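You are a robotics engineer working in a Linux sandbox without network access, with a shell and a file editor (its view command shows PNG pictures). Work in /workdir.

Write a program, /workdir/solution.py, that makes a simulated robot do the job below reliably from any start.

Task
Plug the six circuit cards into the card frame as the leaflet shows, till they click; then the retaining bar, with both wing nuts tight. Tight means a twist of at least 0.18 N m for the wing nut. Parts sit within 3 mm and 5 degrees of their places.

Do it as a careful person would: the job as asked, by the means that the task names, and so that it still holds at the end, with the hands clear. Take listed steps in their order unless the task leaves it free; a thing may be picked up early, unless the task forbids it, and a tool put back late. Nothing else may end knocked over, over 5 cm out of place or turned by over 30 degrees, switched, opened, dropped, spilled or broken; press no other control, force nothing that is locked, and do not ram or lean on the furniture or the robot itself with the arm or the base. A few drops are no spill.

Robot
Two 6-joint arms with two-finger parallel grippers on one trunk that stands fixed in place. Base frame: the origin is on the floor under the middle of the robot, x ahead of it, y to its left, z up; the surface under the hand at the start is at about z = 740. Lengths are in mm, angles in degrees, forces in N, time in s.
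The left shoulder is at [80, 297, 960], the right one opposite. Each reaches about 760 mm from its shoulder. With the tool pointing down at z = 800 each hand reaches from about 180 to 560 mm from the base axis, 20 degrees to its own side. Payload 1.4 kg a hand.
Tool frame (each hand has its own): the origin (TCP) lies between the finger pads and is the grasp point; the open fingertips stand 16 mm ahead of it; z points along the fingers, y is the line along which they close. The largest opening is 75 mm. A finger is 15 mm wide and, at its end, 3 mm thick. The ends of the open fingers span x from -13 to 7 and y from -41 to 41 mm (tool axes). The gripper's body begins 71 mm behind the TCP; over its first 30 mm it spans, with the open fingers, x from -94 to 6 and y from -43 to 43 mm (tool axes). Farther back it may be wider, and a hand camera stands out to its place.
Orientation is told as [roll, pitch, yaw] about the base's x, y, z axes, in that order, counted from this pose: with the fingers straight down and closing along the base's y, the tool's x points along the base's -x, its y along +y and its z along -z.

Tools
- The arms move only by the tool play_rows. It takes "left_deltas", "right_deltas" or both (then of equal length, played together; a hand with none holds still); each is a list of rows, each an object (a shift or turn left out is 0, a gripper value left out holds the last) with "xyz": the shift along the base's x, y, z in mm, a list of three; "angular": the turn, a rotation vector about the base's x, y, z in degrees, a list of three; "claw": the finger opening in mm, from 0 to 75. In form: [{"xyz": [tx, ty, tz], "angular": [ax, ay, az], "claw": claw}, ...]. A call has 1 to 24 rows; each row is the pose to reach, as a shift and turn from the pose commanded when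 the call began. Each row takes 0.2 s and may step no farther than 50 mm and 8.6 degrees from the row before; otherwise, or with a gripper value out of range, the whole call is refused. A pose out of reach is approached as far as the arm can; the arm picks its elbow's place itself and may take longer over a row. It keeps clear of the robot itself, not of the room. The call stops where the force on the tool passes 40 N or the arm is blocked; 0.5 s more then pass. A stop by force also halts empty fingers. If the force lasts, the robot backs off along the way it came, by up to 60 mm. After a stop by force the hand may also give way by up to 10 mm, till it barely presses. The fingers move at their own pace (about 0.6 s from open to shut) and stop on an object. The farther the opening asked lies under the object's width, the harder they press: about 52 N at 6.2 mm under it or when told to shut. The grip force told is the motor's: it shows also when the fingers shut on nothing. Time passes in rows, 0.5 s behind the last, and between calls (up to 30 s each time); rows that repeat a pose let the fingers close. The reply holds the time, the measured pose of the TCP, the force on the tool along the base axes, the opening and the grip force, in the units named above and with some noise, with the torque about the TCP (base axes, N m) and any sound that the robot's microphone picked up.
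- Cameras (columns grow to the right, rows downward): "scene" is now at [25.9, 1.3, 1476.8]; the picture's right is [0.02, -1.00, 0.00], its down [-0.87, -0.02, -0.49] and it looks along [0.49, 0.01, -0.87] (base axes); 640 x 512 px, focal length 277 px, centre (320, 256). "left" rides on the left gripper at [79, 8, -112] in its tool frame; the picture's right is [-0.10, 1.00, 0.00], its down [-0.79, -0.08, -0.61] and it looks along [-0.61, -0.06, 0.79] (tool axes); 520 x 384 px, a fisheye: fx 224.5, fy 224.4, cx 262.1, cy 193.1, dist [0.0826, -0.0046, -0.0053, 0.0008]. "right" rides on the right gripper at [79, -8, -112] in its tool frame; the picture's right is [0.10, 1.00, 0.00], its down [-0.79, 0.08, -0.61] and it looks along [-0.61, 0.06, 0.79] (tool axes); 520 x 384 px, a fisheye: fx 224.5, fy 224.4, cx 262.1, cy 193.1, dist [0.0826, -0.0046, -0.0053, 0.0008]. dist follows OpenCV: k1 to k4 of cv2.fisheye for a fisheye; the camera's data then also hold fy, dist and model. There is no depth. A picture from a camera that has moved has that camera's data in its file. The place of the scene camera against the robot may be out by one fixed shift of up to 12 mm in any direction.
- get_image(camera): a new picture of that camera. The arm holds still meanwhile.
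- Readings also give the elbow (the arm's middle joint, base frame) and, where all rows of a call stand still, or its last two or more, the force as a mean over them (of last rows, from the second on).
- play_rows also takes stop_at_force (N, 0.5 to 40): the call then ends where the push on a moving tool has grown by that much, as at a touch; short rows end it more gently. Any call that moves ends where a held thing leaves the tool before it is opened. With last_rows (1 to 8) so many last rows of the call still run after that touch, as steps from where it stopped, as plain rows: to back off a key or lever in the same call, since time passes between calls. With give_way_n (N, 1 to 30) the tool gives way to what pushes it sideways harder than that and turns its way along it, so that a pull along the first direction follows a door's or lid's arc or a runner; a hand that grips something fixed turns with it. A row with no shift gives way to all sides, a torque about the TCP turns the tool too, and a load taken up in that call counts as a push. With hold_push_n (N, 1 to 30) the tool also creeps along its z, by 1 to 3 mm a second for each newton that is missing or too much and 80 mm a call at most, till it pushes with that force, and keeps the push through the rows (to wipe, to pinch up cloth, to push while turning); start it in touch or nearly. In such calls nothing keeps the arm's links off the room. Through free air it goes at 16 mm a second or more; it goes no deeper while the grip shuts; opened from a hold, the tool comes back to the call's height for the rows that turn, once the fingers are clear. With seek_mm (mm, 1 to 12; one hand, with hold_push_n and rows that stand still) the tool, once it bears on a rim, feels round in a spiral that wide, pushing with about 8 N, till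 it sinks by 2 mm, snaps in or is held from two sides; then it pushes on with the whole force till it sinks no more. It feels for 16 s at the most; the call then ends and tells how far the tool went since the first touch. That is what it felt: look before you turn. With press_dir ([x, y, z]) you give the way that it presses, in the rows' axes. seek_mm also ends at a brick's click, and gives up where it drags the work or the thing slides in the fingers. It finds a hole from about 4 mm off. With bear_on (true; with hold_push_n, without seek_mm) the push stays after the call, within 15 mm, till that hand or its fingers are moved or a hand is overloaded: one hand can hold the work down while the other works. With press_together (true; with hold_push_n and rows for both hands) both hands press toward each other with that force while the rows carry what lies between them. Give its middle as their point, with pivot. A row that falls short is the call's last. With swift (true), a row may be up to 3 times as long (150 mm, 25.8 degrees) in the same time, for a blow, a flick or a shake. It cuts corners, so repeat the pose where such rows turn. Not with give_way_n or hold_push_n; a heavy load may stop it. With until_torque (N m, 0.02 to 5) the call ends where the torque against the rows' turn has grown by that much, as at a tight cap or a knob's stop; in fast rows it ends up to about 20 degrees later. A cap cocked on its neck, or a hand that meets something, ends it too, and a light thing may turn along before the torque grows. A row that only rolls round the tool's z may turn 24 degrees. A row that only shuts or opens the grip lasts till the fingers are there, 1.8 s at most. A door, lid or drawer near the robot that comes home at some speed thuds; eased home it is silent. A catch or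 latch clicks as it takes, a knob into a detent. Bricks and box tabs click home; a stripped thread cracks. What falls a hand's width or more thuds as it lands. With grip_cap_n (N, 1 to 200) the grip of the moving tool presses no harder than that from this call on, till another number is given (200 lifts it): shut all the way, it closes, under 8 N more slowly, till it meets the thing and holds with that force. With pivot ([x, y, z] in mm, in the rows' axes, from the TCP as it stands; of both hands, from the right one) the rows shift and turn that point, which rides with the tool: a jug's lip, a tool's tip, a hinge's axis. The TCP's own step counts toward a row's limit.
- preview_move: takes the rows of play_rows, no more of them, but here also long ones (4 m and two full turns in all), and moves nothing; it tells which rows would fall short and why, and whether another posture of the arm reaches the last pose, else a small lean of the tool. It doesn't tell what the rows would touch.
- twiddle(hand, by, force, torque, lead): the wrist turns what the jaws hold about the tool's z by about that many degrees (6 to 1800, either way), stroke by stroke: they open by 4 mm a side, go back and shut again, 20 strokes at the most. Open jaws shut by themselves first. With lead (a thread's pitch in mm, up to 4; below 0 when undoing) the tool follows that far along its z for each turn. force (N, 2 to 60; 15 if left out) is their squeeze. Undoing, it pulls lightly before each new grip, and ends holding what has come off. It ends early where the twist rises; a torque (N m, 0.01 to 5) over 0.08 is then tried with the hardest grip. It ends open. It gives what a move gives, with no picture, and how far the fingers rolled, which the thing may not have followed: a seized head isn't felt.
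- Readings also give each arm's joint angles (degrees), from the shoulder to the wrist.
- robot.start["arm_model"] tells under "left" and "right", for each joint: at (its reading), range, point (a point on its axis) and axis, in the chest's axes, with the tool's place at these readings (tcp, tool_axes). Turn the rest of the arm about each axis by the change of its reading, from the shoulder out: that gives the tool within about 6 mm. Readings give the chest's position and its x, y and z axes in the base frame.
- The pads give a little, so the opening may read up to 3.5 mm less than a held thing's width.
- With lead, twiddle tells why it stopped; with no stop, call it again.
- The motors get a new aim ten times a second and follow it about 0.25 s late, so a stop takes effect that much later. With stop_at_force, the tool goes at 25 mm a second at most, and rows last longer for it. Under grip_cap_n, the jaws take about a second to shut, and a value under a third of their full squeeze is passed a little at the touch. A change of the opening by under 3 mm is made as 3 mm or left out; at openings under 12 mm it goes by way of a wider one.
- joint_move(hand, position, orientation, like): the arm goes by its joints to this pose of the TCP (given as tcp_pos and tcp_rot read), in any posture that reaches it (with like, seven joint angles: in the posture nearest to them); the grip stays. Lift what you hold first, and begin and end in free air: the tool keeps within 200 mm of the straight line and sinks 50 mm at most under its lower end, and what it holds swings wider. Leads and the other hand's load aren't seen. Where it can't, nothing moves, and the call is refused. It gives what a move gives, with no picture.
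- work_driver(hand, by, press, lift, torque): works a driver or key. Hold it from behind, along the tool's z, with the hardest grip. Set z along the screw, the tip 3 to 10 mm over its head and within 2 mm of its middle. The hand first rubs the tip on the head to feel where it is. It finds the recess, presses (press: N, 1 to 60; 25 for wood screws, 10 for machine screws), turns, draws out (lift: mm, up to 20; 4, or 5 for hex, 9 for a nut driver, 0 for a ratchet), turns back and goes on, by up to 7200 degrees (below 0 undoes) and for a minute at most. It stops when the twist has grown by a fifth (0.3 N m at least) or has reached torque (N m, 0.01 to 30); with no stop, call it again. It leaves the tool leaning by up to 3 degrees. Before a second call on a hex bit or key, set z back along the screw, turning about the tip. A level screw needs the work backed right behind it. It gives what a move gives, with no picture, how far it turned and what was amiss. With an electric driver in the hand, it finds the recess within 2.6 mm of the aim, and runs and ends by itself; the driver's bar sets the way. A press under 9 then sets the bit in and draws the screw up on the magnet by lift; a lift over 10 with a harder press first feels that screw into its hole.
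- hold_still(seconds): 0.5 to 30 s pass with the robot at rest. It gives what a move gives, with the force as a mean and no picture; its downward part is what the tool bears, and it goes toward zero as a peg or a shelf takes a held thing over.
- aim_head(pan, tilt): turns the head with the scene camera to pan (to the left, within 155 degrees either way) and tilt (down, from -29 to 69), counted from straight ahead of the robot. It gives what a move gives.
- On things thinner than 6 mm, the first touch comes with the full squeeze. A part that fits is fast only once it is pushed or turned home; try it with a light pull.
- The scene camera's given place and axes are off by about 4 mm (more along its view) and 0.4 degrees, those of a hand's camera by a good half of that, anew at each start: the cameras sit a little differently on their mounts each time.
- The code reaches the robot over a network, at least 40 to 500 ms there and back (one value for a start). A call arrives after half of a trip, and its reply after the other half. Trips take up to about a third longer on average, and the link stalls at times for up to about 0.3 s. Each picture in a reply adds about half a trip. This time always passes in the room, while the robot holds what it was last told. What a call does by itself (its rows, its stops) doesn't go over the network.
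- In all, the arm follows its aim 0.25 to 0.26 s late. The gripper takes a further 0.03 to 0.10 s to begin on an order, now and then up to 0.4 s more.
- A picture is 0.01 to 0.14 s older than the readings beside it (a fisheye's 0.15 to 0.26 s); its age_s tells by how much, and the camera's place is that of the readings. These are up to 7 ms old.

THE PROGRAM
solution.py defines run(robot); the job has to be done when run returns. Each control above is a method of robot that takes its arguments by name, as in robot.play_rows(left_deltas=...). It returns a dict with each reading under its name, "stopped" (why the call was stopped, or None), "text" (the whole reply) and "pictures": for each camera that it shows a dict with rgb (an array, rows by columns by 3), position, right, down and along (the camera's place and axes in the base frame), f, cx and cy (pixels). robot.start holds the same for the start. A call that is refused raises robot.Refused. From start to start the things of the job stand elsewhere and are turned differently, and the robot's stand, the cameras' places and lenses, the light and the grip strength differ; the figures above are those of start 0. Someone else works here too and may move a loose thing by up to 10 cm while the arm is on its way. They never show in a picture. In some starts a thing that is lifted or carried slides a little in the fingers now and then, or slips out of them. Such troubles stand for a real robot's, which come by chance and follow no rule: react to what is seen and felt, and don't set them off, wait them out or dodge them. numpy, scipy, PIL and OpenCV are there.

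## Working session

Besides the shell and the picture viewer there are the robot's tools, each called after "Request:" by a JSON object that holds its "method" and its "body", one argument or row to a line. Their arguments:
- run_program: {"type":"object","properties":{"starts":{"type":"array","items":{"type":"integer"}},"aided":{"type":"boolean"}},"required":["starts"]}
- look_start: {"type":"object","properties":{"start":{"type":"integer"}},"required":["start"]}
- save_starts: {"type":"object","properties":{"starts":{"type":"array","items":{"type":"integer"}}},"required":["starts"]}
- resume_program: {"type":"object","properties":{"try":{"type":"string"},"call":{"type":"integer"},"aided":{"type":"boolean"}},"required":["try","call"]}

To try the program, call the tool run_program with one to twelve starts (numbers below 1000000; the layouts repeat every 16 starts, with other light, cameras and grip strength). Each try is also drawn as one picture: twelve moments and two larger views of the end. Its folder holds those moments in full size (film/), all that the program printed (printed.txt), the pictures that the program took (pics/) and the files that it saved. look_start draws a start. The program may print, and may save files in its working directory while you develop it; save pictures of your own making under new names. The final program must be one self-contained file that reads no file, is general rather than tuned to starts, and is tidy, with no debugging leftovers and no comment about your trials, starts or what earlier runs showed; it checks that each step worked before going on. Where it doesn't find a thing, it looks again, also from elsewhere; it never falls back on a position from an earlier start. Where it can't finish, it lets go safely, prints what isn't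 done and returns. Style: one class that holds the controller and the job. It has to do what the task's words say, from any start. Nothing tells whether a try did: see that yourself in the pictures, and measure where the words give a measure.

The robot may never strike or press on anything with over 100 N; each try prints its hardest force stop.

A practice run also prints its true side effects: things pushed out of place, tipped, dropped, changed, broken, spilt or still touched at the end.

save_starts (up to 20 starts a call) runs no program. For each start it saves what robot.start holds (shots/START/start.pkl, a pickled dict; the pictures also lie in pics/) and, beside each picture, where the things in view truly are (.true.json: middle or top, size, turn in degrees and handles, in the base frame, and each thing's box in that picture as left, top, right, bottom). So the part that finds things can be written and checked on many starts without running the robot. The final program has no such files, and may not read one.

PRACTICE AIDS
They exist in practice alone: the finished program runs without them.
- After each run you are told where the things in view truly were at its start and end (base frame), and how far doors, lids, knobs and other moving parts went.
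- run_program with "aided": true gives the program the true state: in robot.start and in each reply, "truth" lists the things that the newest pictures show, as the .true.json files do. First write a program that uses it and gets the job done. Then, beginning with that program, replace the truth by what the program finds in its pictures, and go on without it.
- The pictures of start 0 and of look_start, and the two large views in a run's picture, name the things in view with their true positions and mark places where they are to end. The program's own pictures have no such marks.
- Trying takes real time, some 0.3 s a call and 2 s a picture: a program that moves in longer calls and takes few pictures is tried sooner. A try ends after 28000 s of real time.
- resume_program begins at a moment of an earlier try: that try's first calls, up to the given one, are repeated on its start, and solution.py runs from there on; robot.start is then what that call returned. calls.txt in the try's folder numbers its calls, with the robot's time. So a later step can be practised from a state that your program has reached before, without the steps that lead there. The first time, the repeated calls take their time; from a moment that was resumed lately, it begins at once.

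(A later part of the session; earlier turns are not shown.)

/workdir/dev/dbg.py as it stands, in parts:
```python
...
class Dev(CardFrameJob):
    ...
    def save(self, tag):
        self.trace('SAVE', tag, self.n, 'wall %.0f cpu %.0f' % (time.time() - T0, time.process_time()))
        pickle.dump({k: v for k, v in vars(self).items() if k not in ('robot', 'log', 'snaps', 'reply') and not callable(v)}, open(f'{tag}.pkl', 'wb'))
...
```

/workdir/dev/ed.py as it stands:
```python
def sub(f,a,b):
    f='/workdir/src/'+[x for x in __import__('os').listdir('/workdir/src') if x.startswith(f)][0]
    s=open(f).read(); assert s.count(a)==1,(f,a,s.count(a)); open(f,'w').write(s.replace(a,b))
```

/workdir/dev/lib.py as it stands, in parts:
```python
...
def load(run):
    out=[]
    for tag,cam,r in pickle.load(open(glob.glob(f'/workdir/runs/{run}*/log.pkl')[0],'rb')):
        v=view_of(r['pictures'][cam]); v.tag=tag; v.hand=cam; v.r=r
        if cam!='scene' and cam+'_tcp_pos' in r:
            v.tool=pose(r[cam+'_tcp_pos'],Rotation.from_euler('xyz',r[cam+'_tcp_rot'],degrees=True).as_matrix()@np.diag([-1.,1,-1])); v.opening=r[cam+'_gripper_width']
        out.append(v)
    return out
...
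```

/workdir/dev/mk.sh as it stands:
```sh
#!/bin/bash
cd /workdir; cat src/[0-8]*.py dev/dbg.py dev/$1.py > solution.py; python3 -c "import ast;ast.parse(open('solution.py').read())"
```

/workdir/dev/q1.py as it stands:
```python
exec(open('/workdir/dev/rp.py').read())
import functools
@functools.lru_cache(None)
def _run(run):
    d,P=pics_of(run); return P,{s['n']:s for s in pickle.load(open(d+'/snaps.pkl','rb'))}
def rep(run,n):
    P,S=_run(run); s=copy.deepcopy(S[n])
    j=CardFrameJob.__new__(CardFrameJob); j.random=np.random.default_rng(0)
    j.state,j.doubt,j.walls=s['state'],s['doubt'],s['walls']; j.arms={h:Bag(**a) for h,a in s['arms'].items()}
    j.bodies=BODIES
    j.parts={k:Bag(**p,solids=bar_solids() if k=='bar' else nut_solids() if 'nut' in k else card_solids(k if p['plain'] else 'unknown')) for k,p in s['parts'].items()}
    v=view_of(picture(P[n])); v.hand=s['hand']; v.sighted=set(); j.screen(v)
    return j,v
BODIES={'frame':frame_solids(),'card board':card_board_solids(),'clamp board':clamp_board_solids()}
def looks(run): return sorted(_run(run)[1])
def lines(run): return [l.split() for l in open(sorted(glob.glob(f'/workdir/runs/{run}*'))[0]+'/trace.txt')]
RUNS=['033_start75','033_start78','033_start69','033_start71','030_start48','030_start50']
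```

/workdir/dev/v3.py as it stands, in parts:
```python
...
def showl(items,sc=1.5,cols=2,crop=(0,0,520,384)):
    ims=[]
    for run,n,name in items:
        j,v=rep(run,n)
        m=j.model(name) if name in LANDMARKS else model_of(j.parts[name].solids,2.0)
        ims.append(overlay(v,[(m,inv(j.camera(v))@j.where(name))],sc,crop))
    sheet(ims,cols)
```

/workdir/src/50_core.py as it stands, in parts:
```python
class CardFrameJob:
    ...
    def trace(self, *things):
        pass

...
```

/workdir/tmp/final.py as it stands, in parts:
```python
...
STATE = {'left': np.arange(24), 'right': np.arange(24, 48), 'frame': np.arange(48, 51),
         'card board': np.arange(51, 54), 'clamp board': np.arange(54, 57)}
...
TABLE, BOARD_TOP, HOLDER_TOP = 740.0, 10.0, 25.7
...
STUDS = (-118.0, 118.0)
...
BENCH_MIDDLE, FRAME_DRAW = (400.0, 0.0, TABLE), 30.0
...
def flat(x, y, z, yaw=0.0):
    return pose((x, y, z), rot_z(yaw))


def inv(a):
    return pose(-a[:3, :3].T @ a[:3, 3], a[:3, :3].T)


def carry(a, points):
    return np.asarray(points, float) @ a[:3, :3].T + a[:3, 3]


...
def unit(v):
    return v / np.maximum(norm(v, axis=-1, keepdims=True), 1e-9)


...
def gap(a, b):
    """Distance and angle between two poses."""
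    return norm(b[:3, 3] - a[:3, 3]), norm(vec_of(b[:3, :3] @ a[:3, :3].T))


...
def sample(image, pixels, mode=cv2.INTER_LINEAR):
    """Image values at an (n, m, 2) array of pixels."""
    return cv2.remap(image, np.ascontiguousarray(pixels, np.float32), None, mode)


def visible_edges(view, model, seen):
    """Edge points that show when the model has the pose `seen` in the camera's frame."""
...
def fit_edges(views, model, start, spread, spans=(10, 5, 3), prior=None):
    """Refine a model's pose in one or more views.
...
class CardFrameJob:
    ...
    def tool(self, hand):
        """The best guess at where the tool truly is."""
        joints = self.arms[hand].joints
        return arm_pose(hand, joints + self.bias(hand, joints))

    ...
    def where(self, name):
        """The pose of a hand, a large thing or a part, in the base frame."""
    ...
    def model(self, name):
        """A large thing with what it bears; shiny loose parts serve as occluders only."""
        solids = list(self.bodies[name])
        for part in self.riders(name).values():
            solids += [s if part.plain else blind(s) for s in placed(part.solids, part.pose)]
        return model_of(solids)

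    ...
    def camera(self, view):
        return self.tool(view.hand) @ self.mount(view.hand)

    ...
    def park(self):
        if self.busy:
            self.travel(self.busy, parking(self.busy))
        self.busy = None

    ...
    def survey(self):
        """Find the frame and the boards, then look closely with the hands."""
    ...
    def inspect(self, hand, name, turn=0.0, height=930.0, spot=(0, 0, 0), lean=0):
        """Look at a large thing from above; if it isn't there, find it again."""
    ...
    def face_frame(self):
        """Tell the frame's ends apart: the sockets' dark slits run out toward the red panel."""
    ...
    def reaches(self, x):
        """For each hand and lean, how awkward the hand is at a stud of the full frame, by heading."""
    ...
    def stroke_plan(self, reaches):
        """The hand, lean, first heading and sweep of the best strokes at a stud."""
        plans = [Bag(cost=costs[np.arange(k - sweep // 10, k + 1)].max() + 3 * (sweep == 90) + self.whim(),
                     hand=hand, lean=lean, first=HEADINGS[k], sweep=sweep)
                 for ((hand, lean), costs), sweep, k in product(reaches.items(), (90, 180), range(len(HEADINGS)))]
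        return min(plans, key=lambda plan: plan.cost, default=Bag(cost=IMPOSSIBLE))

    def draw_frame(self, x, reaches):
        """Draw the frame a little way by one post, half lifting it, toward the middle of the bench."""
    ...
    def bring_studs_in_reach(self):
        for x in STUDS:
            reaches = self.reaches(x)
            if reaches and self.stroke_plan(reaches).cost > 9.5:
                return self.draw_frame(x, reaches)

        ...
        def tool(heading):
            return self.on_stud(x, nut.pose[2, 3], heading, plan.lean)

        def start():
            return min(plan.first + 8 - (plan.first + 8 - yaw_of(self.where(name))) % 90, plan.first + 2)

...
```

View /workdir/runs/044_start121/film.png

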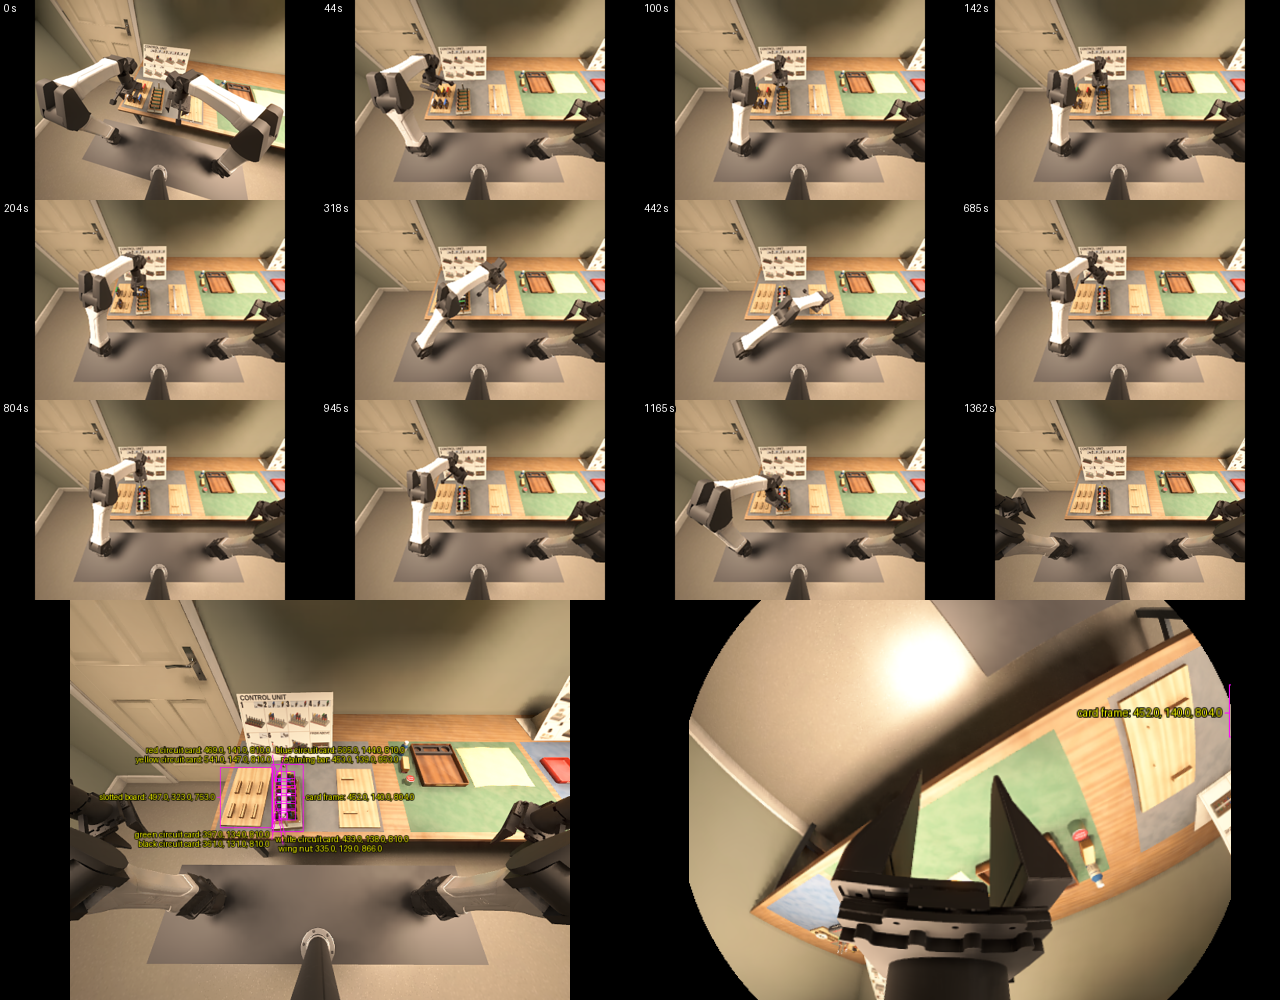

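```bash
cd /workdir && sed -n '/^215 /,/^275 /p' runs/044_start113/trace.txt | grep -vE "route|sight c" | cut -c1-130 | head -60; for d in runs/044_start*; do python3 - $d <<'E'
import sys,re,numpy as np
q=[(float(a),int(b)) for a,b in re.findall(r'sight frame q([\d.]+) n(\d+)',open(sys.argv[1]+'/trace.txt').read())]
q=np.array([a for a,b in q if b>400]); print(sys.argv[1][-8:],len(q),np.percentile(q,[0,10,50,90]).round(2),(q<0.55).sum())
E
done; grep -n "TIGHT" runs/044_start121/trace.txt; cat dev/v3.py
```

```text
start112 86 [0.64 0.7  0.73 0.78] 0
start113 119 [0.49 0.52 0.66 0.78] 21
start114 75 [0.61 0.61 0.69 0.77] 0
start115 98 [0.58 0.65 0.7  0.75] 0
start116 90 [0.62 0.69 0.72 0.81] 0
start117 103 [0.6  0.65 0.72 0.78] 0
start118 87 [0.63 0.69 0.73 0.78] 0
start119 105 [0.33 0.68 0.72 0.79] 6
start120 88 [0.55 0.61 0.72 0.8 ] 0
start121 77 [0.57 0.61 0.64 0.76] 0
start122 95 [0.62 0.65 0.72 0.75] 0
start123 91 [0.61 0.63 0.72 0.75] 0
877:441 991s TIGHT 2221.03 0.36
1121:587 1352s TIGHT 2201.72 0.36
exec(open('/workdir/dev/q1.py').read())
def showl(items,sc=1.5,cols=2,crop=(0,0,520,384)):
    ims=[]
    for run,n,name in items:
        j,v=rep(run,n)
        m=j.model(name) if name in LANDMARKS else model_of(j.parts[name].solids,2.0)
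        ims.append(overlay(v,[(m,inv(j.camera(v))@j.where(name))],sc,crop))
    sheet(ims,cols)
```

```bash
cd /workdir && awk '$1>=222 && $1<=300' runs/044_start113/trace.txt | grep -vE "route|sight c|PIC" | cut -c1-130 | head -50; awk '$1>=222 && $1<=330' runs/044_start113/trace.txt | grep -E "holes|end |SAVE"|cut -c1-130; cat dev/q1.py; grep "sight frame q0.[345]" runs/044_start119/trace.txt | cut -c1-120; awk '$1>=436 && $1<=442' runs/044_start121/trace.txt | grep PIC
```

```text
222 455s miss [[-1.42 -0.39 -2.84]] [ 0.02 0.14 -0.79 0.44 0.2 -0.07]
223 458s miss [[-1.11 0.03 0.84]] [-0.05 0.3 -0.36 0.06 0.04 -0.05]
224 461s miss [[-0.07 -0.36 -1.81]] [ 0.01 -0.25 0.18 -0.13 -0.03 0. ]
225 461s sight frame q0.50 n776 [ 0.73 0.29 0.12 0.28 -0.24 -0.03] 1.58
225 461s refit first wing nut q0.66 n138 [ 0.1 0.04 -0.1 0.01 -0.01 0.01]
225 461s regain frame q0.51 n775
227 465s sight frame q0.60 n1506 [ 0.17 0.4 2.81 -0.05 -0.08 -0.32] 5.93
228 468s miss [[-0.8 0.17 35.46]] [-0.07 0.78 -0.43 0.05 -0.01 0.18]
230 471s sight frame q0.51 n745 [ 1.23 1.41 -0.06 0.47 -0.31 0.14] 3.03
230 471s refit first wing nut q0.67 n140 [ 0.02 0.08 -0.02 0. -0.02 0.01]
230 471s regain frame q0.51 n744
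232 476s sight frame q0.60 n1557 [-0.2 0.9 2.33 -0.1 0.02 -0.24] 3.92
233 479s miss [[ 0.03 0.05 31.03]] [ 0.1 -0.1 0.42 -0.34 0.4 0.18]
234 482s miss [[ 0.06 0.48 -0.08]] [-0.04 -0.19 0.37 -0.21 -0.06 -0.12]
235 482s sight frame q0.52 n742 [ 1.05 1.43 -0.67 0.51 -0.25 0.31] 4.16
235 482s refit first wing nut q0.65 n138 [ 0.05 -0.93 -1.35 0.04 -0.01 0.01]
235 482s regain frame q0.52 n741
237 486s sight frame q0.60 n1487 [-0.19 0.79 1.76 0.01 -0.04 -0.04] 2.17
238 489s miss [[ 2.01 2.71 35.35]] [-0.07 -0.29 1.32 -0.27 0.08 0.08]
239 492s miss [[-1.93 -0.15 -1.71]] [-0.05 -0.16 0.15 -0.5 0.1 -0.13]
240 495s miss [[-0.84 -0.54 -1.2 ]] [ 0. 0.21 -0.61 0.3 0.06 0.12]
241 495s sight frame q0.51 n735 [ 1.27 1.44 -1.04 0.51 -0.27 0.28] 3.63
241 495s refit first wing nut q0.64 n142 [ 0.05 -0.56 -0.89 0.03 0. -0.01]
241 495s regain frame q0.51 n737
243 500s sight frame q0.61 n1508 [ 0.03 0.49 1.67 -0.05 0.01 -0.09] 1.79
244 503s miss [[-0.72 -0.35 31.14]] [ 0.07 -0.24 0.81 -0.85 0.25 -0.07]
246 506s sight frame q0.52 n694 [ 0.64 1.21 -0.85 0.47 -0.19 0.23] 3.30
246 506s refit first wing nut q0.64 n144 [-0. 0.07 -0.1 0.01 -0.01 -0. ]
246 506s regain frame q0.52 n702
248 510s sight frame q0.60 n1522 [-0.32 0.24 1.55 -0.02 0.02 -0.15] 1.49
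249 513s miss [[-0.08 0.38 31.92]] [ 0.05 0.06 0.24 -0.18 0.28 0.02]
250 516s miss [[-0.45 -0.45 0.13]] [-0.05 0.06 -0.03 -0.15 -0.19 0.05]
251 516s sight frame q0.52 n710 [ 1.06 1.32 -1. 0.5 -0.28 0.4 ] 5.33
251 516s refit first wing nut q0.64 n144 [ 0.02 0.11 -0.04 0. 0. -0.01]
251 516s regain frame q0.51 n713
253 521s sight frame q0.60 n1523 [-0.03 -0.15 1.61 -0.12 -0. 0.01] 1.13
254 524s miss [[ 0.24 1.26 33.54]] [-0.07 -0.2 1.04 -0.61 0.02 -0.02]
255 526s miss [[-0.46 -0.32 0.17]] [-0.01 -0.13 0.37 -0.48 -0.06 -0.08]
256 526s sight frame q0.52 n722 [ 0.81 0.92 -1.11 0.52 -0.29 0.33] 5.90
256 526s refit first wing nut q0.64 n144 [-0.04 0.11 -0.04 -0. -0.01 -0.01]
256 526s regain frame q0.52 n722
258 531s sight frame q0.61 n1548 [-0.24 -0.18 1.66 -0.17 -0. -0.02] 1.19
259 534s miss [[-1.86 0.33 32.16]] [-0.1 0.32 -0.08 -0.34 0.14 0.19]
260 537s miss [[-1.78 0.41 -1.69]] [-0.16 -0.22 0.24 -0.45 -0.18 -0.26]
262 540s sight frame q0.50 n738 [ 0.77 0.64 -1.18 0.42 -0.21 0.25] 3.26
262 540s refit first wing nut q0.66 n144 [ 0.01 0.06 -0.1 0. 0.01 -0.01]
262 540s regain frame q0.51 n737
264 544s sight frame q0.60 n1501 [-0.68 0.24 1.3 -0.05 0.01 -0.05] 0.85
265 547s miss [[-1.35 -0.58 31.14]] [ 0.03 0.42 -0.48 -0.04 0.25 0.12]
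267 554s lowered [1.23 4.19 8.15 1.42 0. 0.09] [1.6, 2.3, 1.2]
exec(open('/workdir/dev/rp.py').read())
import functools
@functools.lru_cache(None)
def _run(run):
    d,P=pics_of(run); return P,{s['n']:s for s in pickle.load(open(d+'/snaps.pkl','rb'))}
def rep(run,n):
    P,S=_run(run); s=copy.deepcopy(S[n])
    j=CardFrameJob.__new__(CardFrameJob); j.random=np.random.default_rng(0)
    j.state,j.doubt,j.walls=s['state'],s['doubt'],s['walls']; j.arms={h:Bag(**a) for h,a in s['arms'].items()}
    j.bodies=BODIES
    j.parts={k:Bag(**p,solids=bar_solids() if k=='bar' else nut_solids() if 'nut' in k else card_solids(k if p['plain'] else 'unknown')) for k,p in s['parts'].items()}
    v=view_of(picture(P[n])); v.hand=s['hand']; v.sighted=set(); j.screen(v)
    return j,v
BODIES={'frame':frame_solids(),'card board':card_board_solids(),'clamp board':clamp_board_solids()}
def looks(run): return sorted(_run(run)[1])
def lines(run): return [l.split() for l in open(sorted(glob.glob(f'/workdir/runs/{run}*'))[0]+'/trace.txt')]
RUNS=['033_start75','033_start78','033_start69','033_start71','030_start48','030_start50']
44 103s sight frame q0.46 n1622 [ 0.49 -1.09 -0.3 -0.4 -0.09 0.12] 2.34
49 116s sight frame q0.33 n1231 [-0.6 -0.21 -0.6 -0.71 -0.33 0.23] 5.79
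53 126s sight frame q0.34 n1356 [ 1.27 -0.35 -1. 0.08 -0.04 -0.05] 5.97
140 322s sight frame q0.51 n1500 [-0.21 0.26 -0.14 0.13 0.25 0.04] 2.23
145 335s sight frame q0.51 n1521 [-0.38 0.47 -0.13 0.11 0.19 0.15] 1.30
148 341s sight frame q0.50 n1521 [-0.47 0.03 0.21 0.16 0.31 0.13] 2.35
441 991s PIC left
```

```bash
cd /workdir && cat dev/rp.py | head -40; cat > dev/v4.py <<'E'
exec(open('/workdir/dev/v3.py').read())
showl([('044_start113',225,'frame'),('044_start113',227,'frame'),('044_start119',49,'frame'),('044_start121',441,'frame')],1.5,2)
E
python3 dev/v4.py
```

```text
"""Replay helper: rebuild job state and view for each look of a run."""
exec(open('/workdir/dev/lib.py').read())
import os, copy
_src=''.join(open(f).read() for f in sorted(glob.glob('/workdir/src/[5-8]*.py')))
exec(_src)
def pics_of(run):
    d=sorted(glob.glob(f'/workdir/runs/{run}*'))[0]
    ns=[int(l.split()[0]) for l in open(d+'/trace.txt') if ' PIC ' in l]
    fs=[f for f in sorted(glob.glob(d+'/pics/*.png'),key=lambda f:int(os.path.basename(f).split('_')[0])) if not os.path.basename(f).startswith('000')]
    return d,dict(zip(ns,fs[-len(ns):]))
def picture(f):
    j=json.load(open(f[:-4]+'.json')); j['rgb']=cv2.imread(f)[...,::-1]; return j
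def replay(run,n):
    d,P=pics_of(run)
    s=[s for s in pickle.load(open(d+'/snaps.pkl','rb')) if s['n']==n][-1]
    j=CardFrameJob.__new__(CardFrameJob); j.random=np.random.default_rng(0)
    j.state,j.doubt,j.walls=s['state'],s['doubt'],s['walls']; j.arms={h:Bag(**a) for h,a in s['arms'].items()}
    j.bodies={'frame':frame_solids(),'card board':card_board_solids(),'clamp board':clamp_board_solids()}
    j.parts={k:Bag(**p,solids=bar_solids() if k=='bar' else nut_solids() if 'nut' in k else card_solids(k if p['plain'] else 'unknown')) for k,p in s['parts'].items()}
    v=view_of(picture(P[n])); v.hand=h=s['hand']; v.sighted=set()
    j.screen(v)
    return j,v
def zoom(v,crop,sc,g=0.8):
    im=(255*(np.clip(v.image,0,255)/255.)**g).astype(np.uint8)[...,::-1]
    im=cv2.resize(im[crop[1]:crop[3],crop[0]:crop[2]],None,fx=sc,fy=sc,interpolation=cv2.INTER_CUBIC)
    return im[::-1,::-1].copy()
```

View /workdir/tmp/m.png

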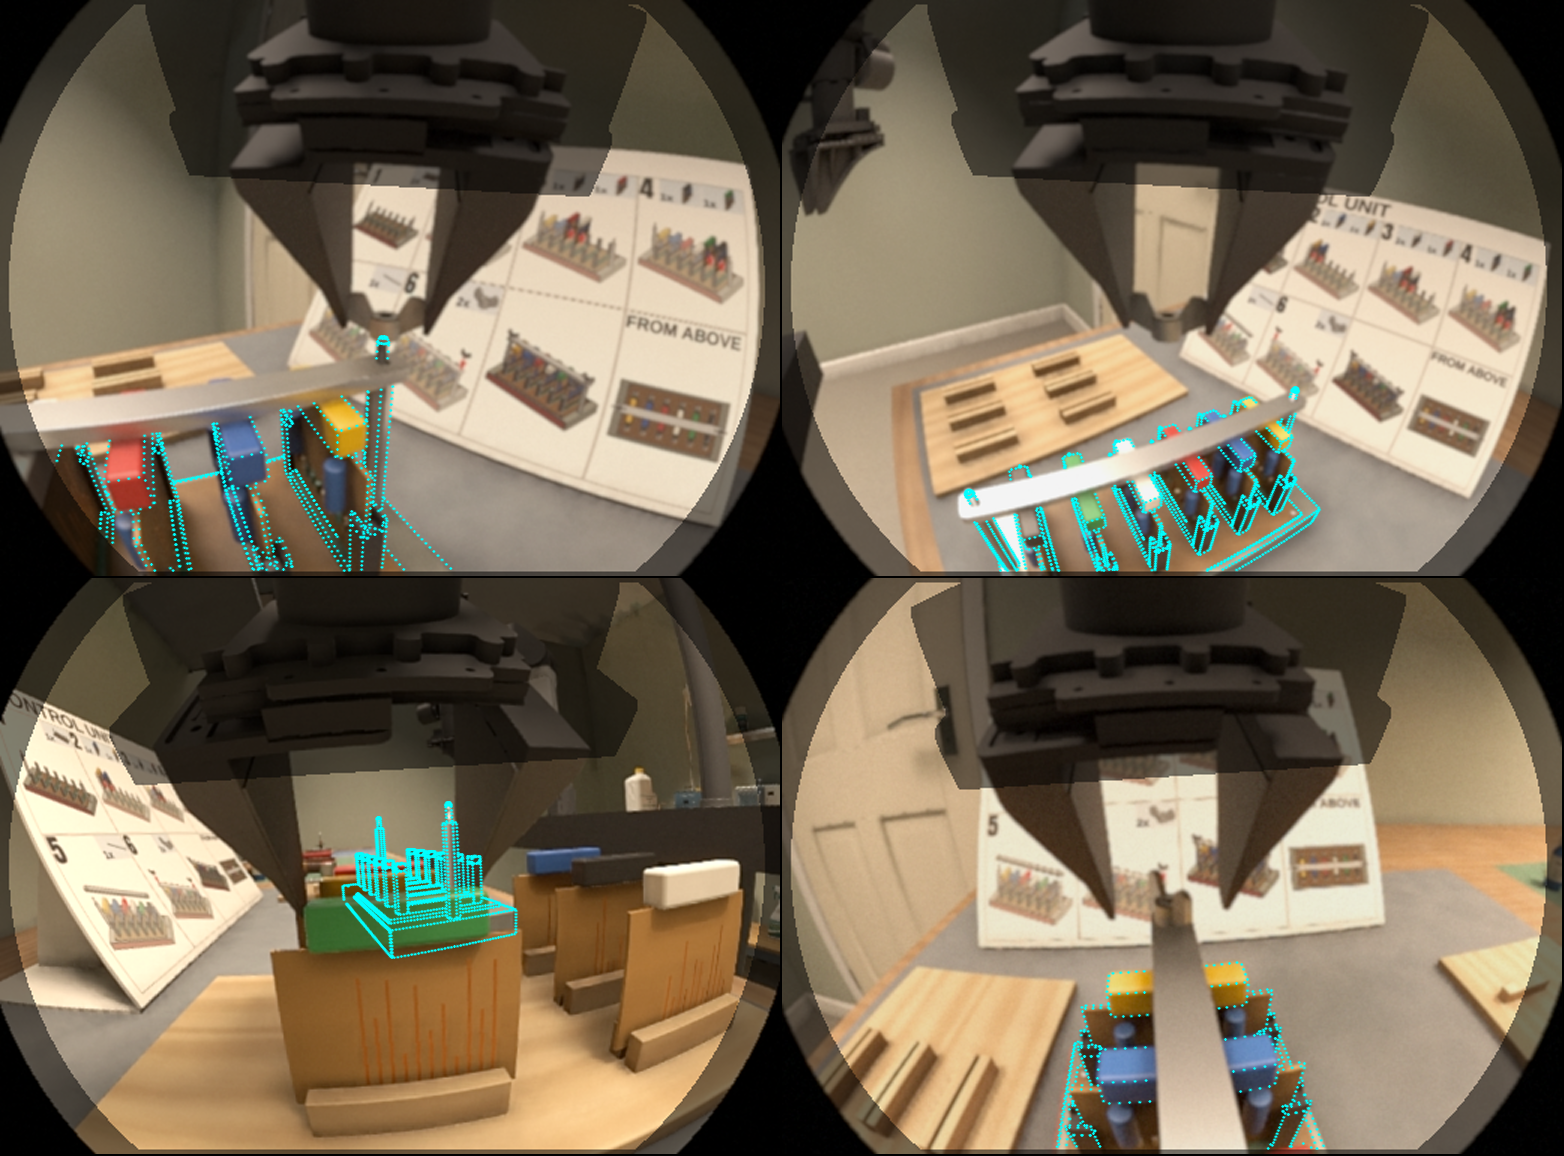

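```bash
cd /workdir && cat > dev/g9.py <<'E'
exec(open('/workdir/dev/q1.py').read())
import sys
rng=np.random.default_rng(0); out=[]
def gain_for(v,m,seen):
    idx,px,_=visible_edges(v,m,seen)
    if len(idx)<20: return 1
    return np.percentile(sample(v.image,px[None])[0].max(1),75)
for st in sys.argv[2:]:
    run='044_start'+st
    L=[l for l in lines(run) if l[2:4]==['sight','frame'] and int(l[5][1:])>300]
    L=sorted(L,key=lambda l:l[4]); pick=L[:2]+[L[k] for k in np.linspace(4,len(L)-1,7).astype(int)]
    for l in pick:
        n=int(l[0]); j,v=rep(run,n); m=j.model('frame'); seen=inv(j.camera(v))@j.where('frame')
        loose=np.diag([3.0]*3+[0.4]*3); row=[int(st),n]; base=v.beyond.image
        starts=[seen]+[seen@flat(*(d*np.array([np.cos(a),np.sin(a)])),0,t) for d,a,t in zip((12,30,70),rng.uniform(0,6.3,3),rng.normal(0,(2,5,10)))]
        for s in starts:
            g=gain_for(Bag(**{**vars(v.beyond),'image':base}),m,s); row.append(g)
            for gain in (1,np.clip(150/g,1,2.2)):
                v.beyond.image=base*np.float32(gain)
                row.append(fit_edges([(v.beyond,np.eye(4))],m,s,loose,(8,4,3)).quality)
        out.append(row)
np.save(sys.argv[1],np.array(out))
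E
(python3 dev/g9.py tmp/g9a.npy 112 113 114 115 116 117 & python3 dev/g9.py tmp/g9b.npy 118 119 120 121 122 123; wait); python3 - <<'E'
import numpy as np
np.set_printoptions(precision=2,suppress=True,linewidth=200)
a=np.vstack([np.load('/workdir/tmp/g9a.npy'),np.load('/workdir/tmp/g9b.npy')])
P=[0,3,10,50,90,97,100]
print('bright',np.percentile(a[:,2],P))
for k,n in enumerate(['true','12','30','70']):
    print(n,'now',np.percentile(a[:,3+3*k],P),'gain',np.percentile(a[:,4+3*k],P))
print(a[np.argsort(a[:,3])[:12]][:,:5])
E
```

```text
bright [ 93.4  107.06 114.52 146.37 176.37 183.53 186.33]
true now [0.33 0.5  0.58 0.69 0.78 0.81 0.84] gain [0.31 0.5  0.59 0.69 0.78 0.81 0.84]
12 now [0.14 0.15 0.21 0.42 0.69 0.74 0.81] gain [0.14 0.16 0.21 0.42 0.69 0.74 0.81]
30 now [0.07 0.12 0.14 0.24 0.5  0.61 0.76] gain [0.07 0.12 0.16 0.24 0.5  0.61 0.76]
70 now [0.06 0.08 0.1  0.17 0.34 0.48 0.62] gain [0.06 0.08 0.1  0.18 0.36 0.49 0.62]
[[119.    49.   118.31   0.33   0.31]
 [119.    53.   126.29   0.34   0.32]
 [113.   334.   130.75   0.5    0.5 ]
 [113.   225.   112.21   0.5    0.51]
 [119.   140.   134.96   0.51   0.5 ]
 [113.   241.   120.48   0.51   0.51]
 [120.   253.   104.82   0.55   0.57]
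 [120.   237.   111.89   0.56   0.57]
 [121.   287.   159.02   0.57   0.57]
 [120.   246.   106.77   0.57   0.58]
 [121.   587.   176.63   0.57   0.57]
 [115.    99.   131.77   0.58   0.59]]
```

```bash
cd /workdir && cat > dev/g10.py <<'E'
exec(open('/workdir/dev/q1.py').read())
for run,x in (('044_start123',118),('044_start117',-118)):
    n=[k for k in looks(run) if k<=12][-1]
    j,v=rep(run,n); j.setbacks=j.losses=0; f0=j.where('frame'); s0=j.state.copy()
    way=unit((BENCH_MIDDLE-carry(f0,(x,0,0)))*(1,1,0)); print(run,way,f0[:3,0]@way)
    for d in (0,10,15,20,25,30,35,40):
        j.state=s0.copy(); j.state[STATE['frame'][:2]]+=d*way[:2]
        print(d,[(round(p.cost,1),p.hand,p.lean,p.sweep) if p.cost<100 else None for p in (j.stroke_plan(j.reaches(s)) for s in STUDS)])
E
python3 dev/g10.py; grep -h "^12 .*stud \|^1[0-9] .*stud " runs/044_start*/trace.txt | sed 's/namespace(cost=np.float64(//; s/first=np.int64//' | cut -c1-70
```

```text
044_start123 [-0.98  0.19  0.  ] -0.9991029749927169
0 [(np.float64(1.5), 'right', 5, 180), None]
10 [(np.float64(1.0), 'right', 5, 180), None]
15 [(np.float64(1.0), 'right', 5, 180), None]
20 [(np.float64(1.0), 'right', 5, 180), None]
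25 [(np.float64(1.0), 'right', 5, 180), (np.float64(9.1), 'right', 45, 90)]
30 [(np.float64(1.0), 'right', 5, 180), (np.float64(6.7), 'right', 45, 90)]
35 [(np.float64(1.0), 'right', 5, 180), (np.float64(5.6), 'right', 45, 90)]
40 [(np.float64(1.0), 'right', 5, 180), (np.float64(5.6), 'right', 45, 90)]
044_start117 [ 0.83 -0.56  0.  ] 0.9998631364111208
0 [None, (np.float64(1.5), 'left', 5, 180)]
10 [(np.float64(14.2), 'left', 0, 90), (np.float64(2.5), 'right', 5, 180)]
15 [(np.float64(9.0), 'left', 0, 90), (np.float64(2.7), 'right', 5, 180)]
20 [(np.float64(6.8), 'left', 0, 90), (np.float64(2.8), 'right', 5, 180)]
25 [(np.float64(5.7), 'left', 0, 90), (np.float64(3.1), 'right', 5, 180)]
30 [(np.float64(4.1), 'left', 0, 180), (np.float64(3.3), 'right', 5, 180)]
35 [(np.float64(3.1), 'left', 0, 180), (np.float64(3.6), 'right', 5, 180)]
40 [(np.float64(2.1), 'left', 0, 180), (np.float64(3.9), 'right', 10, 90)]
12 38s stud -118.00 0.7501048062392869), hand='left', lean=0, (60), sw
12 38s stud 118.00 4.16113805303806), hand='right', lean=15, (70), swe
12 36s stud -118.00 4.880378276412851), hand='left', lean=30, (20), sw
12 36s stud 118.00 0.7804382642292883), hand='left', lean=0, (60), swe
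12 38s stud -118.00 4.165568714744932), hand='left', lean=15, (20), sw
12 38s stud 118.00 0.7577992721153971), hand='right', lean=0, (130), s
12 35s stud -118.00 2.1507592538976503), hand='left', lean=5, (50), sw
12 35s stud 118.00 4.6325205803833995), hand='right', lean=25, (60), s
12 35s stud -118.00 0.7870106757784844), hand='right', lean=0, (110), 
12 35s stud 118.00 1.0151620396152126), hand='left', lean=5, (60), swe
12 39s stud -118.00 100.48297475762492), hand='right', lean=0, (140), 
12 35s stud -118.00 4.659624734379392), hand='right', lean=25, (80), s
12 35s stud 118.00 0.7700024113014138), hand='left', lean=0, (40), swe
12 36s stud -118.00 1.0375336781302673), hand='right', lean=5, (110), 
12 36s stud 118.00 2.8963631028267764), hand='left', lean=5, (60), swe
12 38s stud -118.00 4.8971505257862376), hand='left', lean=30, (10), s
12 38s stud 118.00 0.7653881905349886), hand='left', lean=0, (60), swe
12 39s stud -118.00 4.631821705302141), hand='left', lean=25, (30), sw
12 39s stud 118.00 0.7637084049482558), hand='left', lean=0, (60), swe
12 37s stud -118.00 1.0020656068836866), hand='left', lean=5, (60), sw
12 37s stud 118.00 0.7601669959323635), hand='right', lean=0, (120), s
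12 36s stud -118.00 1.5218045352748144), hand='right', lean=5, (130), 
12 36s stud 118.00 102.78101478423154), hand='right', lean=40, (110), 
```

```bash
cd /workdir && python3 - <<'E'
import sys; sys.path.insert(0,'dev')
from ed import sub
sub('76','''    def draw_frame(self, x, reaches):
        """Draw the frame a little way by one post, half lifting it, toward the middle of the bench."""
        (hand, lean), costs = min(reaches.items(), key=lambda reach: reach[1].min())
''','''    def draw_frame(self, x, way, length):
        """Draw the frame a little way by one post, half lifting it so that it slides easily."""
        reaches = self.reaches(x)
        if not reaches:
            return
        (hand, lean), costs = min(reaches.items(), key=lambda reach: reach[1].min())
''')
sub('76','''        start = self.tool(hand)
        way = unit((BENCH_MIDDLE - start[:3, 3]) * (1, 1, 0))
        force = 3 * way + (0, 0, 10)
''','''        start, force = self.tool(hand), 3 * way + (0, 0, 10)
''')
sub('76','@ way > FRAME_DRAW or','@ way > length or')
sub('76','''        for x in STUDS:
            reaches = self.reaches(x)
            self.trace('stud', x, self.stroke_plan(reaches))
            if reaches and self.stroke_plan(reaches).cost > 9.5:
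                return self.draw_frame(x, reaches)
''','''        """If no hand can work well at a stud, draw it toward the middle of the bench, by the post that leads."""
        home = self.where('frame')
        for _ in range(3):
            frame = self.where('frame')
            cost, x = max((self.stroke_plan(self.reaches(x)).cost, x) for x in STUDS)
            length = FRAME_DRAW - gap(home, frame)[0]
            self.trace('stud', x, cost, length)
            if cost < 8 or length < 4:
                return
            way = unit((BENCH_MIDDLE - carry(frame, (x, 0, 0))) * (1, 1, 0))
            self.draw_frame(-x if np.sign(x) * way @ frame[:3, 0] < -0.7 else x, way, length)
''')
sub('05','(400.0, 0.0, TABLE), 30.0','(400.0, 0.0, TABLE), 35.0')
sub('50','''        self.trace('sight', name, found, miss, miss @ np.linalg.solve(spread + noise, miss))
        if found.count < 120 or found.quality < 0.55:
            return False
        if miss @ np.linalg.solve(spread + noise, miss) > 40:
''','''        surprise = miss @ np.linalg.solve(spread + noise, miss)
        self.trace('sight', name, found, miss, surprise)
        if found.count < 120 or found.quality < (0.47 if surprise < 10 else 0.55):
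            return False
        if surprise > 40:
''')
E
cat > dev/x46.py <<'E'
CAP=400
def main(j):
    j.survey(); j.inspect('right','frame'); j.face_frame(); j.bring_studs_in_reach(); j.park()
E
dev/mk.sh x46
python3 - <<'E'
import glob,re,numpy as np
rows=[]
for f in glob.glob('/workdir/runs/044*/trace.txt')+glob.glob('/workdir/runs/037*/trace.txt'):
    for m in re.finditer(r'sight (frame|card board|clamp board) q([\d.]+) n(\d+) \[(.*?)\] ([\d.]+)',open(f).read()):
        rows.append((m[1],float(m[2]),int(m[3]),float(m[5])))
for n in ('frame','card board','clamp board'):
    a=np.array([r[1:] for r in rows if r[0]==n and r[2]>=120])
    for lo,hi in((0,.4),(.4,.47),(.47,.55),(.55,1)):
        s=a[(a[:,0]>=lo)&(a[:,0]<hi)]; print(n,lo,hi,len(s),np.percentile(s[:,2],[10,50,90,99]).round(1) if len(s) else '')
E
```

```text
frame 0 0.4 3 [3.8 5.8 5.9 6. ]
frame 0.4 0.47 2 [2.4 2.4 2.5 2.5]
frame 0.47 0.55 47 [ 1.8  3.1  8.3 17.1]
frame 0.55 1 2533 [ 0.4  1.5  5.4 13.3]
card board 0 0.4 67 [ 0.4  3.3 21.4 39.6]
card board 0.4 0.47 30 [ 1.5  2.7  8.5 55.8]
card board 0.47 0.55 58 [ 0.6  3.5  9.9 32.2]
card board 0.55 1 1822 [ 0.3  1.1  3.6 14.6]
clamp board 0 0.4 13 [1.6 2.2 3.2 3.3]
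clamp board 0.4 0.47 5 [ 0.7  1.8 13.7 20.2]
clamp board 0.47 0.55 3 [1.6 1.7 2.6 2.8]
clamp board 0.55 1 2133 [0.2 1.  3.4 9.7]
```

Request:
{"method": "run_program", "body": {
  "starts": [139,155,133,149],
  "aided": true
}}

```text
start 139: the program ran to its end; ended at 97 s after 41 calls; force stops 0; side effects: none; picture: runs/045_start139/film.png
truly, at the start (base frame, mm): card frame middle [527.0, -30.0, 804.0], turned -9.0 degrees; retaining bar middle [517.0, -281.0, 765.0], turned 6.0 degrees; yellow circuit card middle [562.0, 170.0, 789.0], turned -85.0 degrees; blue circuit card middle [447.0, 109.0, 789.0], turned -85.0 degrees; red circuit card middle [566.0, 126.0, 789.0], turned 95.0 degrees; white circuit card middle [438.0, 209.0, 789.0], turned -85.0 degrees; green circuit card middle [558.0, 220.0, 789.0], turned -85.0 degrees; black circuit card middle [443.0, 159.0, 789.0], turned -85.0 degrees; wing nut middle [491.0, -387.0, 756.0], turned -146.0 degrees; wing nut middle [518.0, -237.0, 756.0], turned -97.0 degrees; clamp board middle [521.0, -316.0, 751.0], turned -84.0 degrees; slotted board middle [532.0, 170.0, 753.0], turned -85.0 degrees
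truly, at the end (base frame, mm): card frame middle [491.0, -24.0, 804.0], turned -13.0 degrees; retaining bar middle [517.0, -281.0, 765.0], turned 6.0 degrees; yellow circuit card middle [562.0, 170.0, 789.0], turned -85.0 degrees; blue circuit card middle [447.0, 109.0, 789.0], turned -85.0 degrees; red circuit card middle [566.0, 126.0, 789.0], turned 95.0 degrees; white circuit card middle [438.0, 209.0, 789.0], turned -85.0 degrees; green circuit card middle [558.0, 220.0, 789.0], turned -85.0 degrees; black circuit card middle [443.0, 159.0, 789.0], turned -85.0 degrees; wing nut middle [491.0, -387.0, 756.0], turned -146.0 degrees; wing nut middle [518.0, -237.0, 756.0], turned -97.0 degrees; clamp board middle [521.0, -316.0, 751.0], turned -84.0 degrees

start 155: the program ran to its end; ended at 92 s after 41 calls; force stops 0; side effects: none; picture: runs/045_start155/film.png
truly, at the start (base frame, mm): card frame middle [527.0, -30.0, 804.0], turned -9.0 degrees; retaining bar middle [517.0, -281.0, 765.0], turned 6.0 degrees; yellow circuit card middle [562.0, 170.0, 789.0], turned -85.0 degrees; blue circuit card middle [447.0, 109.0, 789.0], turned -85.0 degrees; red circuit card middle [566.0, 126.0, 789.0], turned 95.0 degrees; white circuit card middle [438.0, 209.0, 789.0], turned -85.0 degrees; green circuit card middle [558.0, 220.0, 789.0], turned -85.0 degrees; black circuit card middle [443.0, 159.0, 789.0], turned -85.0 degrees; wing nut middle [491.0, -387.0, 756.0], turned -146.0 degrees; wing nut middle [518.0, -237.0, 756.0], turned -97.0 degrees; clamp board middle [521.0, -316.0, 751.0], turned -84.0 degrees; slotted board middle [532.0, 170.0, 753.0], turned -85.0 degrees
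truly, at the end (base frame, mm): card frame middle [491.0, -25.0, 804.0], turned -13.0 degrees; retaining bar middle [517.0, -281.0, 765.0], turned 6.0 degrees; yellow circuit card middle [562.0, 170.0, 789.0], turned -85.0 degrees; blue circuit card middle [447.0, 109.0, 789.0], turned -85.0 degrees; red circuit card middle [566.0, 126.0, 789.0], turned 95.0 degrees; white circuit card middle [438.0, 209.0, 789.0], turned -85.0 degrees; green circuit card middle [558.0, 220.0, 789.0], turned -85.0 degrees; black circuit card middle [443.0, 159.0, 789.0], turned -85.0 degrees; wing nut middle [491.0, -387.0, 756.0], turned -146.0 degrees; wing nut middle [518.0, -237.0, 756.0], turned -97.0 degrees; clamp board middle [521.0, -316.0, 751.0], turned -84.0 degrees

start 133: the program ran to its end; ended at 81 s after 36 calls; force stops 0; side effects: none; picture: runs/045_start133/film.png
truly, at the start (base frame, mm): card frame middle [304.0, 74.0, 804.0], turned -33.0 degrees; retaining bar middle [350.0, -126.0, 765.0], turned -4.0 degrees; yellow circuit card middle [346.0, 316.0, 789.0], turned -89.0 degrees; blue circuit card middle [228.0, 263.0, 789.0], turned -89.0 degrees; red circuit card middle [347.0, 271.0, 789.0], turned 91.0 degrees; white circuit card middle [225.0, 363.0, 789.0], turned -89.0 degrees; green circuit card middle [345.0, 366.0, 789.0], turned -89.0 degrees; black circuit card middle [226.0, 313.0, 789.0], turned -89.0 degrees; wing nut middle [187.0, -162.0, 749.0], turned 33.0 degrees; wing nut middle [269.0, -230.0, 756.0], turned 70.0 degrees; clamp board middle [348.0, -161.0, 751.0], turned -94.0 degrees; slotted board middle [316.0, 318.0, 753.0], turned -89.0 degrees; control unit leaflet middle [648.0, 72.0,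 873.0], turned -94.0 degrees
truly, at the end (base frame, mm): card frame middle [337.0, 50.0, 804.0], turned -33.0 degrees; retaining bar middle [350.0, -126.0, 765.0], turned -4.0 degrees; yellow circuit card middle [346.0, 316.0, 789.0], turned -89.0 degrees; blue circuit card middle [228.0, 263.0, 789.0], turned -89.0 degrees; red circuit card middle [347.0, 271.0, 789.0], turned 91.0 degrees; white circuit card middle [225.0, 363.0, 789.0], turned -89.0 degrees; green circuit card middle [345.0, 366.0, 789.0], turned -89.0 degrees; black circuit card middle [226.0, 313.0, 789.0], turned -89.0 degrees; wing nut middle [187.0, -162.0, 749.0], turned 33.0 degrees; wing nut middle [269.0, -230.0, 756.0], turned 70.0 degrees; slotted board middle [316.0, 318.0, 753.0], turned -89.0 degrees; putty tin middle [420.0, -425.0, 757.0], turned -100.0 degrees; record brush middle [515.0, -425.0, 759.0], turned -8.0 degrees; clamp board middle [348.0, -161.0, 751.0], turned -94.0 degrees; wooden case middle [525.0, -590.0, 755.0], turned -90.0 degrees

start 149: the program ran to its end; ended at 73 s after 36 calls; force stops 0; side effects: none; picture: runs/045_start149/film.png
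truly, at the start (base frame, mm): card frame middle [304.0, 74.0, 804.0], turned -33.0 degrees; retaining bar middle [350.0, -126.0, 765.0], turned -4.0 degrees; yellow circuit card middle [346.0, 316.0, 789.0], turned -89.0 degrees; blue circuit card middle [228.0, 263.0, 789.0], turned -89.0 degrees; red circuit card middle [347.0, 271.0, 789.0], turned 91.0 degrees; white circuit card middle [225.0, 363.0, 789.0], turned -89.0 degrees; green circuit card middle [345.0, 366.0, 789.0], turned -89.0 degrees; black circuit card middle [226.0, 313.0, 789.0], turned -89.0 degrees; wing nut middle [187.0, -162.0, 749.0], turned 33.0 degrees; wing nut middle [269.0, -230.0, 756.0], turned 70.0 degrees; slotted board middle [316.0, 318.0, 753.0], turned -89.0 degrees; clamp board middle [348.0, -161.0, 751.0], turned -94.0 degrees; control unit leaflet middle [648.0, 72.0, 873.0], turned -94.0 degrees
truly, at the end (base frame, mm): card frame middle [336.0, 51.0, 804.0], turned -33.0 degrees; retaining bar middle [350.0, -126.0, 765.0], turned -4.0 degrees; yellow circuit card middle [346.0, 316.0, 789.0], turned -89.0 degrees; blue circuit card middle [228.0, 263.0, 789.0], turned -89.0 degrees; red circuit card middle [347.0, 271.0, 789.0], turned 91.0 degrees; white circuit card middle [225.0, 363.0, 789.0], turned -89.0 degrees; green circuit card middle [345.0, 366.0, 789.0], turned -89.0 degrees; black circuit card middle [226.0, 313.0, 789.0], turned -89.0 degrees; wing nut middle [187.0, -162.0, 749.0], turned 33.0 degrees; wing nut middle [269.0, -230.0, 756.0], turned 70.0 degrees; putty tin middle [420.0, -425.0, 757.0], turned -100.0 degrees; slotted board middle [316.0, 318.0, 753.0], turned -89.0 degrees; record brush middle [515.0, -425.0, 759.0], turned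 -8.0 degrees; clamp board middle [348.0, -161.0, 751.0], turned -94.0 degrees; wooden case middle [525.0, -590.0, 755.0], turned -90.0 degrees; fluid bottle middle [605.0, -430.0, 782.0], turned -90.0 degrees
```

```bash
cd /workdir && for s in 139 133 149; do grep -hE "stud |drawn" runs/045_start$s/trace.txt | cut -c1-100; done
```

```text
12 37s stud 118.00 102.78 35.00
23 66s drawn 10 [-1.84 1.1 2.1 ] [8.0, 1.4, -8.6]
24 67s drawn 15 [-2.8 0.89 2.62] [9.8, 1.2, -10.4]
25 68s drawn 20 [-3.26 1.09 2.54] [10.2, -1.0, -9.1]
26 69s drawn 25 [-3.53 1.49 2.46] [11.4, -0.8, -9.3]
27 70s drawn 30 [-7.26 3.37 2.51] [10.3, -0.9, -10.1]
28 71s drawn 35 [-10.79 5.07 2.56] [10.9, -1.4, -8.8]
29 73s drawn 40 [-13.72 5.95 2.61] [10.5, -1.5, -9.7]
30 74s drawn 45 [-18. 7.71 2.95] [12.2, -1.0, -9.3]
31 75s drawn 50 [-22.68 9.37 2.81] [10.4, -1.5, -9.7]
32 76s drawn 55 [-27.65 11.23 2.96] [10.5, -2.0, -9.6]
33 77s drawn 60 [-32.73 12.38 2.93] [8.8, -1.9, -9.7]
34 78s drawn 65 [-38.8 13.95 3.19] [10.4, -0.8, -9.7]
39 88s stud 118.00 5.63 -1.48
12 38s stud -118.00 100.48 35.00
20 51s drawn 10 [ 1.26 -0.45 1.71] [-8.7, 6.3, -9.7]
21 52s drawn 15 [ 1.96 -0.03 1.61] [-7.5, 6.7, -9.9]
22 54s drawn 20 [2.46 0.11 1.5 ] [-10.0, 7.6, -10.1]
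23 55s drawn 25 [2.75 0.06 1.55] [-11.5, 8.2, -10.5]
24 56s drawn 30 [ 2.84 -0.28 1.4 ] [-10.3, 7.9, -10.6]
25 57s drawn 35 [ 4.77 -1.71 1.17] [-12.1, 7.2, -10.2]
26 58s drawn 40 [ 7.67 -4.23 1.04] [-9.8, 6.9, -11.0]
27 59s drawn 45 [12.54 -7.4 1.18] [-10.1, 7.1, -11.2]
28 60s drawn 50 [ 20.06 -12.28 1.15] [-11.8, 7.9, -12.1]
29 62s drawn 55 [ 36.1 -25.26 -0.79] [-9.4, 6.4, -7.4]
34 72s stud 118.00 3.90 -4.59
12 36s stud -118.00 100.56 35.00
20 48s drawn 10 [1.51 0.11 1.85] [-7.6, 6.6, -10.9]
21 49s drawn 15 [1.8 0.16 1.8 ] [-8.5, 6.4, -9.1]
22 50s drawn 20 [2.31 0.3 2.02] [-9.7, 7.4, -10.9]
23 50s drawn 25 [ 3.01 -0.06 2.01] [-5.6, 5.2, -8.2]
24 52s drawn 30 [ 2.92 -0.3 1.72] [-11.0, 7.9, -9.9]
25 52s drawn 35 [ 4.6 -1.64 1.48] [-10.5, 7.7, -11.0]
26 53s drawn 40 [ 7.36 -3.29 1.51] [-10.6, 7.6, -11.0]
27 54s drawn 45 [10.48 -5.2 1.15] [-13.2, 9.0, -11.4]
28 55s drawn 50 [15.27 -7.91 1.54] [-10.8, 7.3, -11.0]
29 57s drawn 55 [ 36.04 -24.19 -0.28] [-16.1, 11.6, 2.9]
34 65s stud 118.00 3.90 -3.33
```

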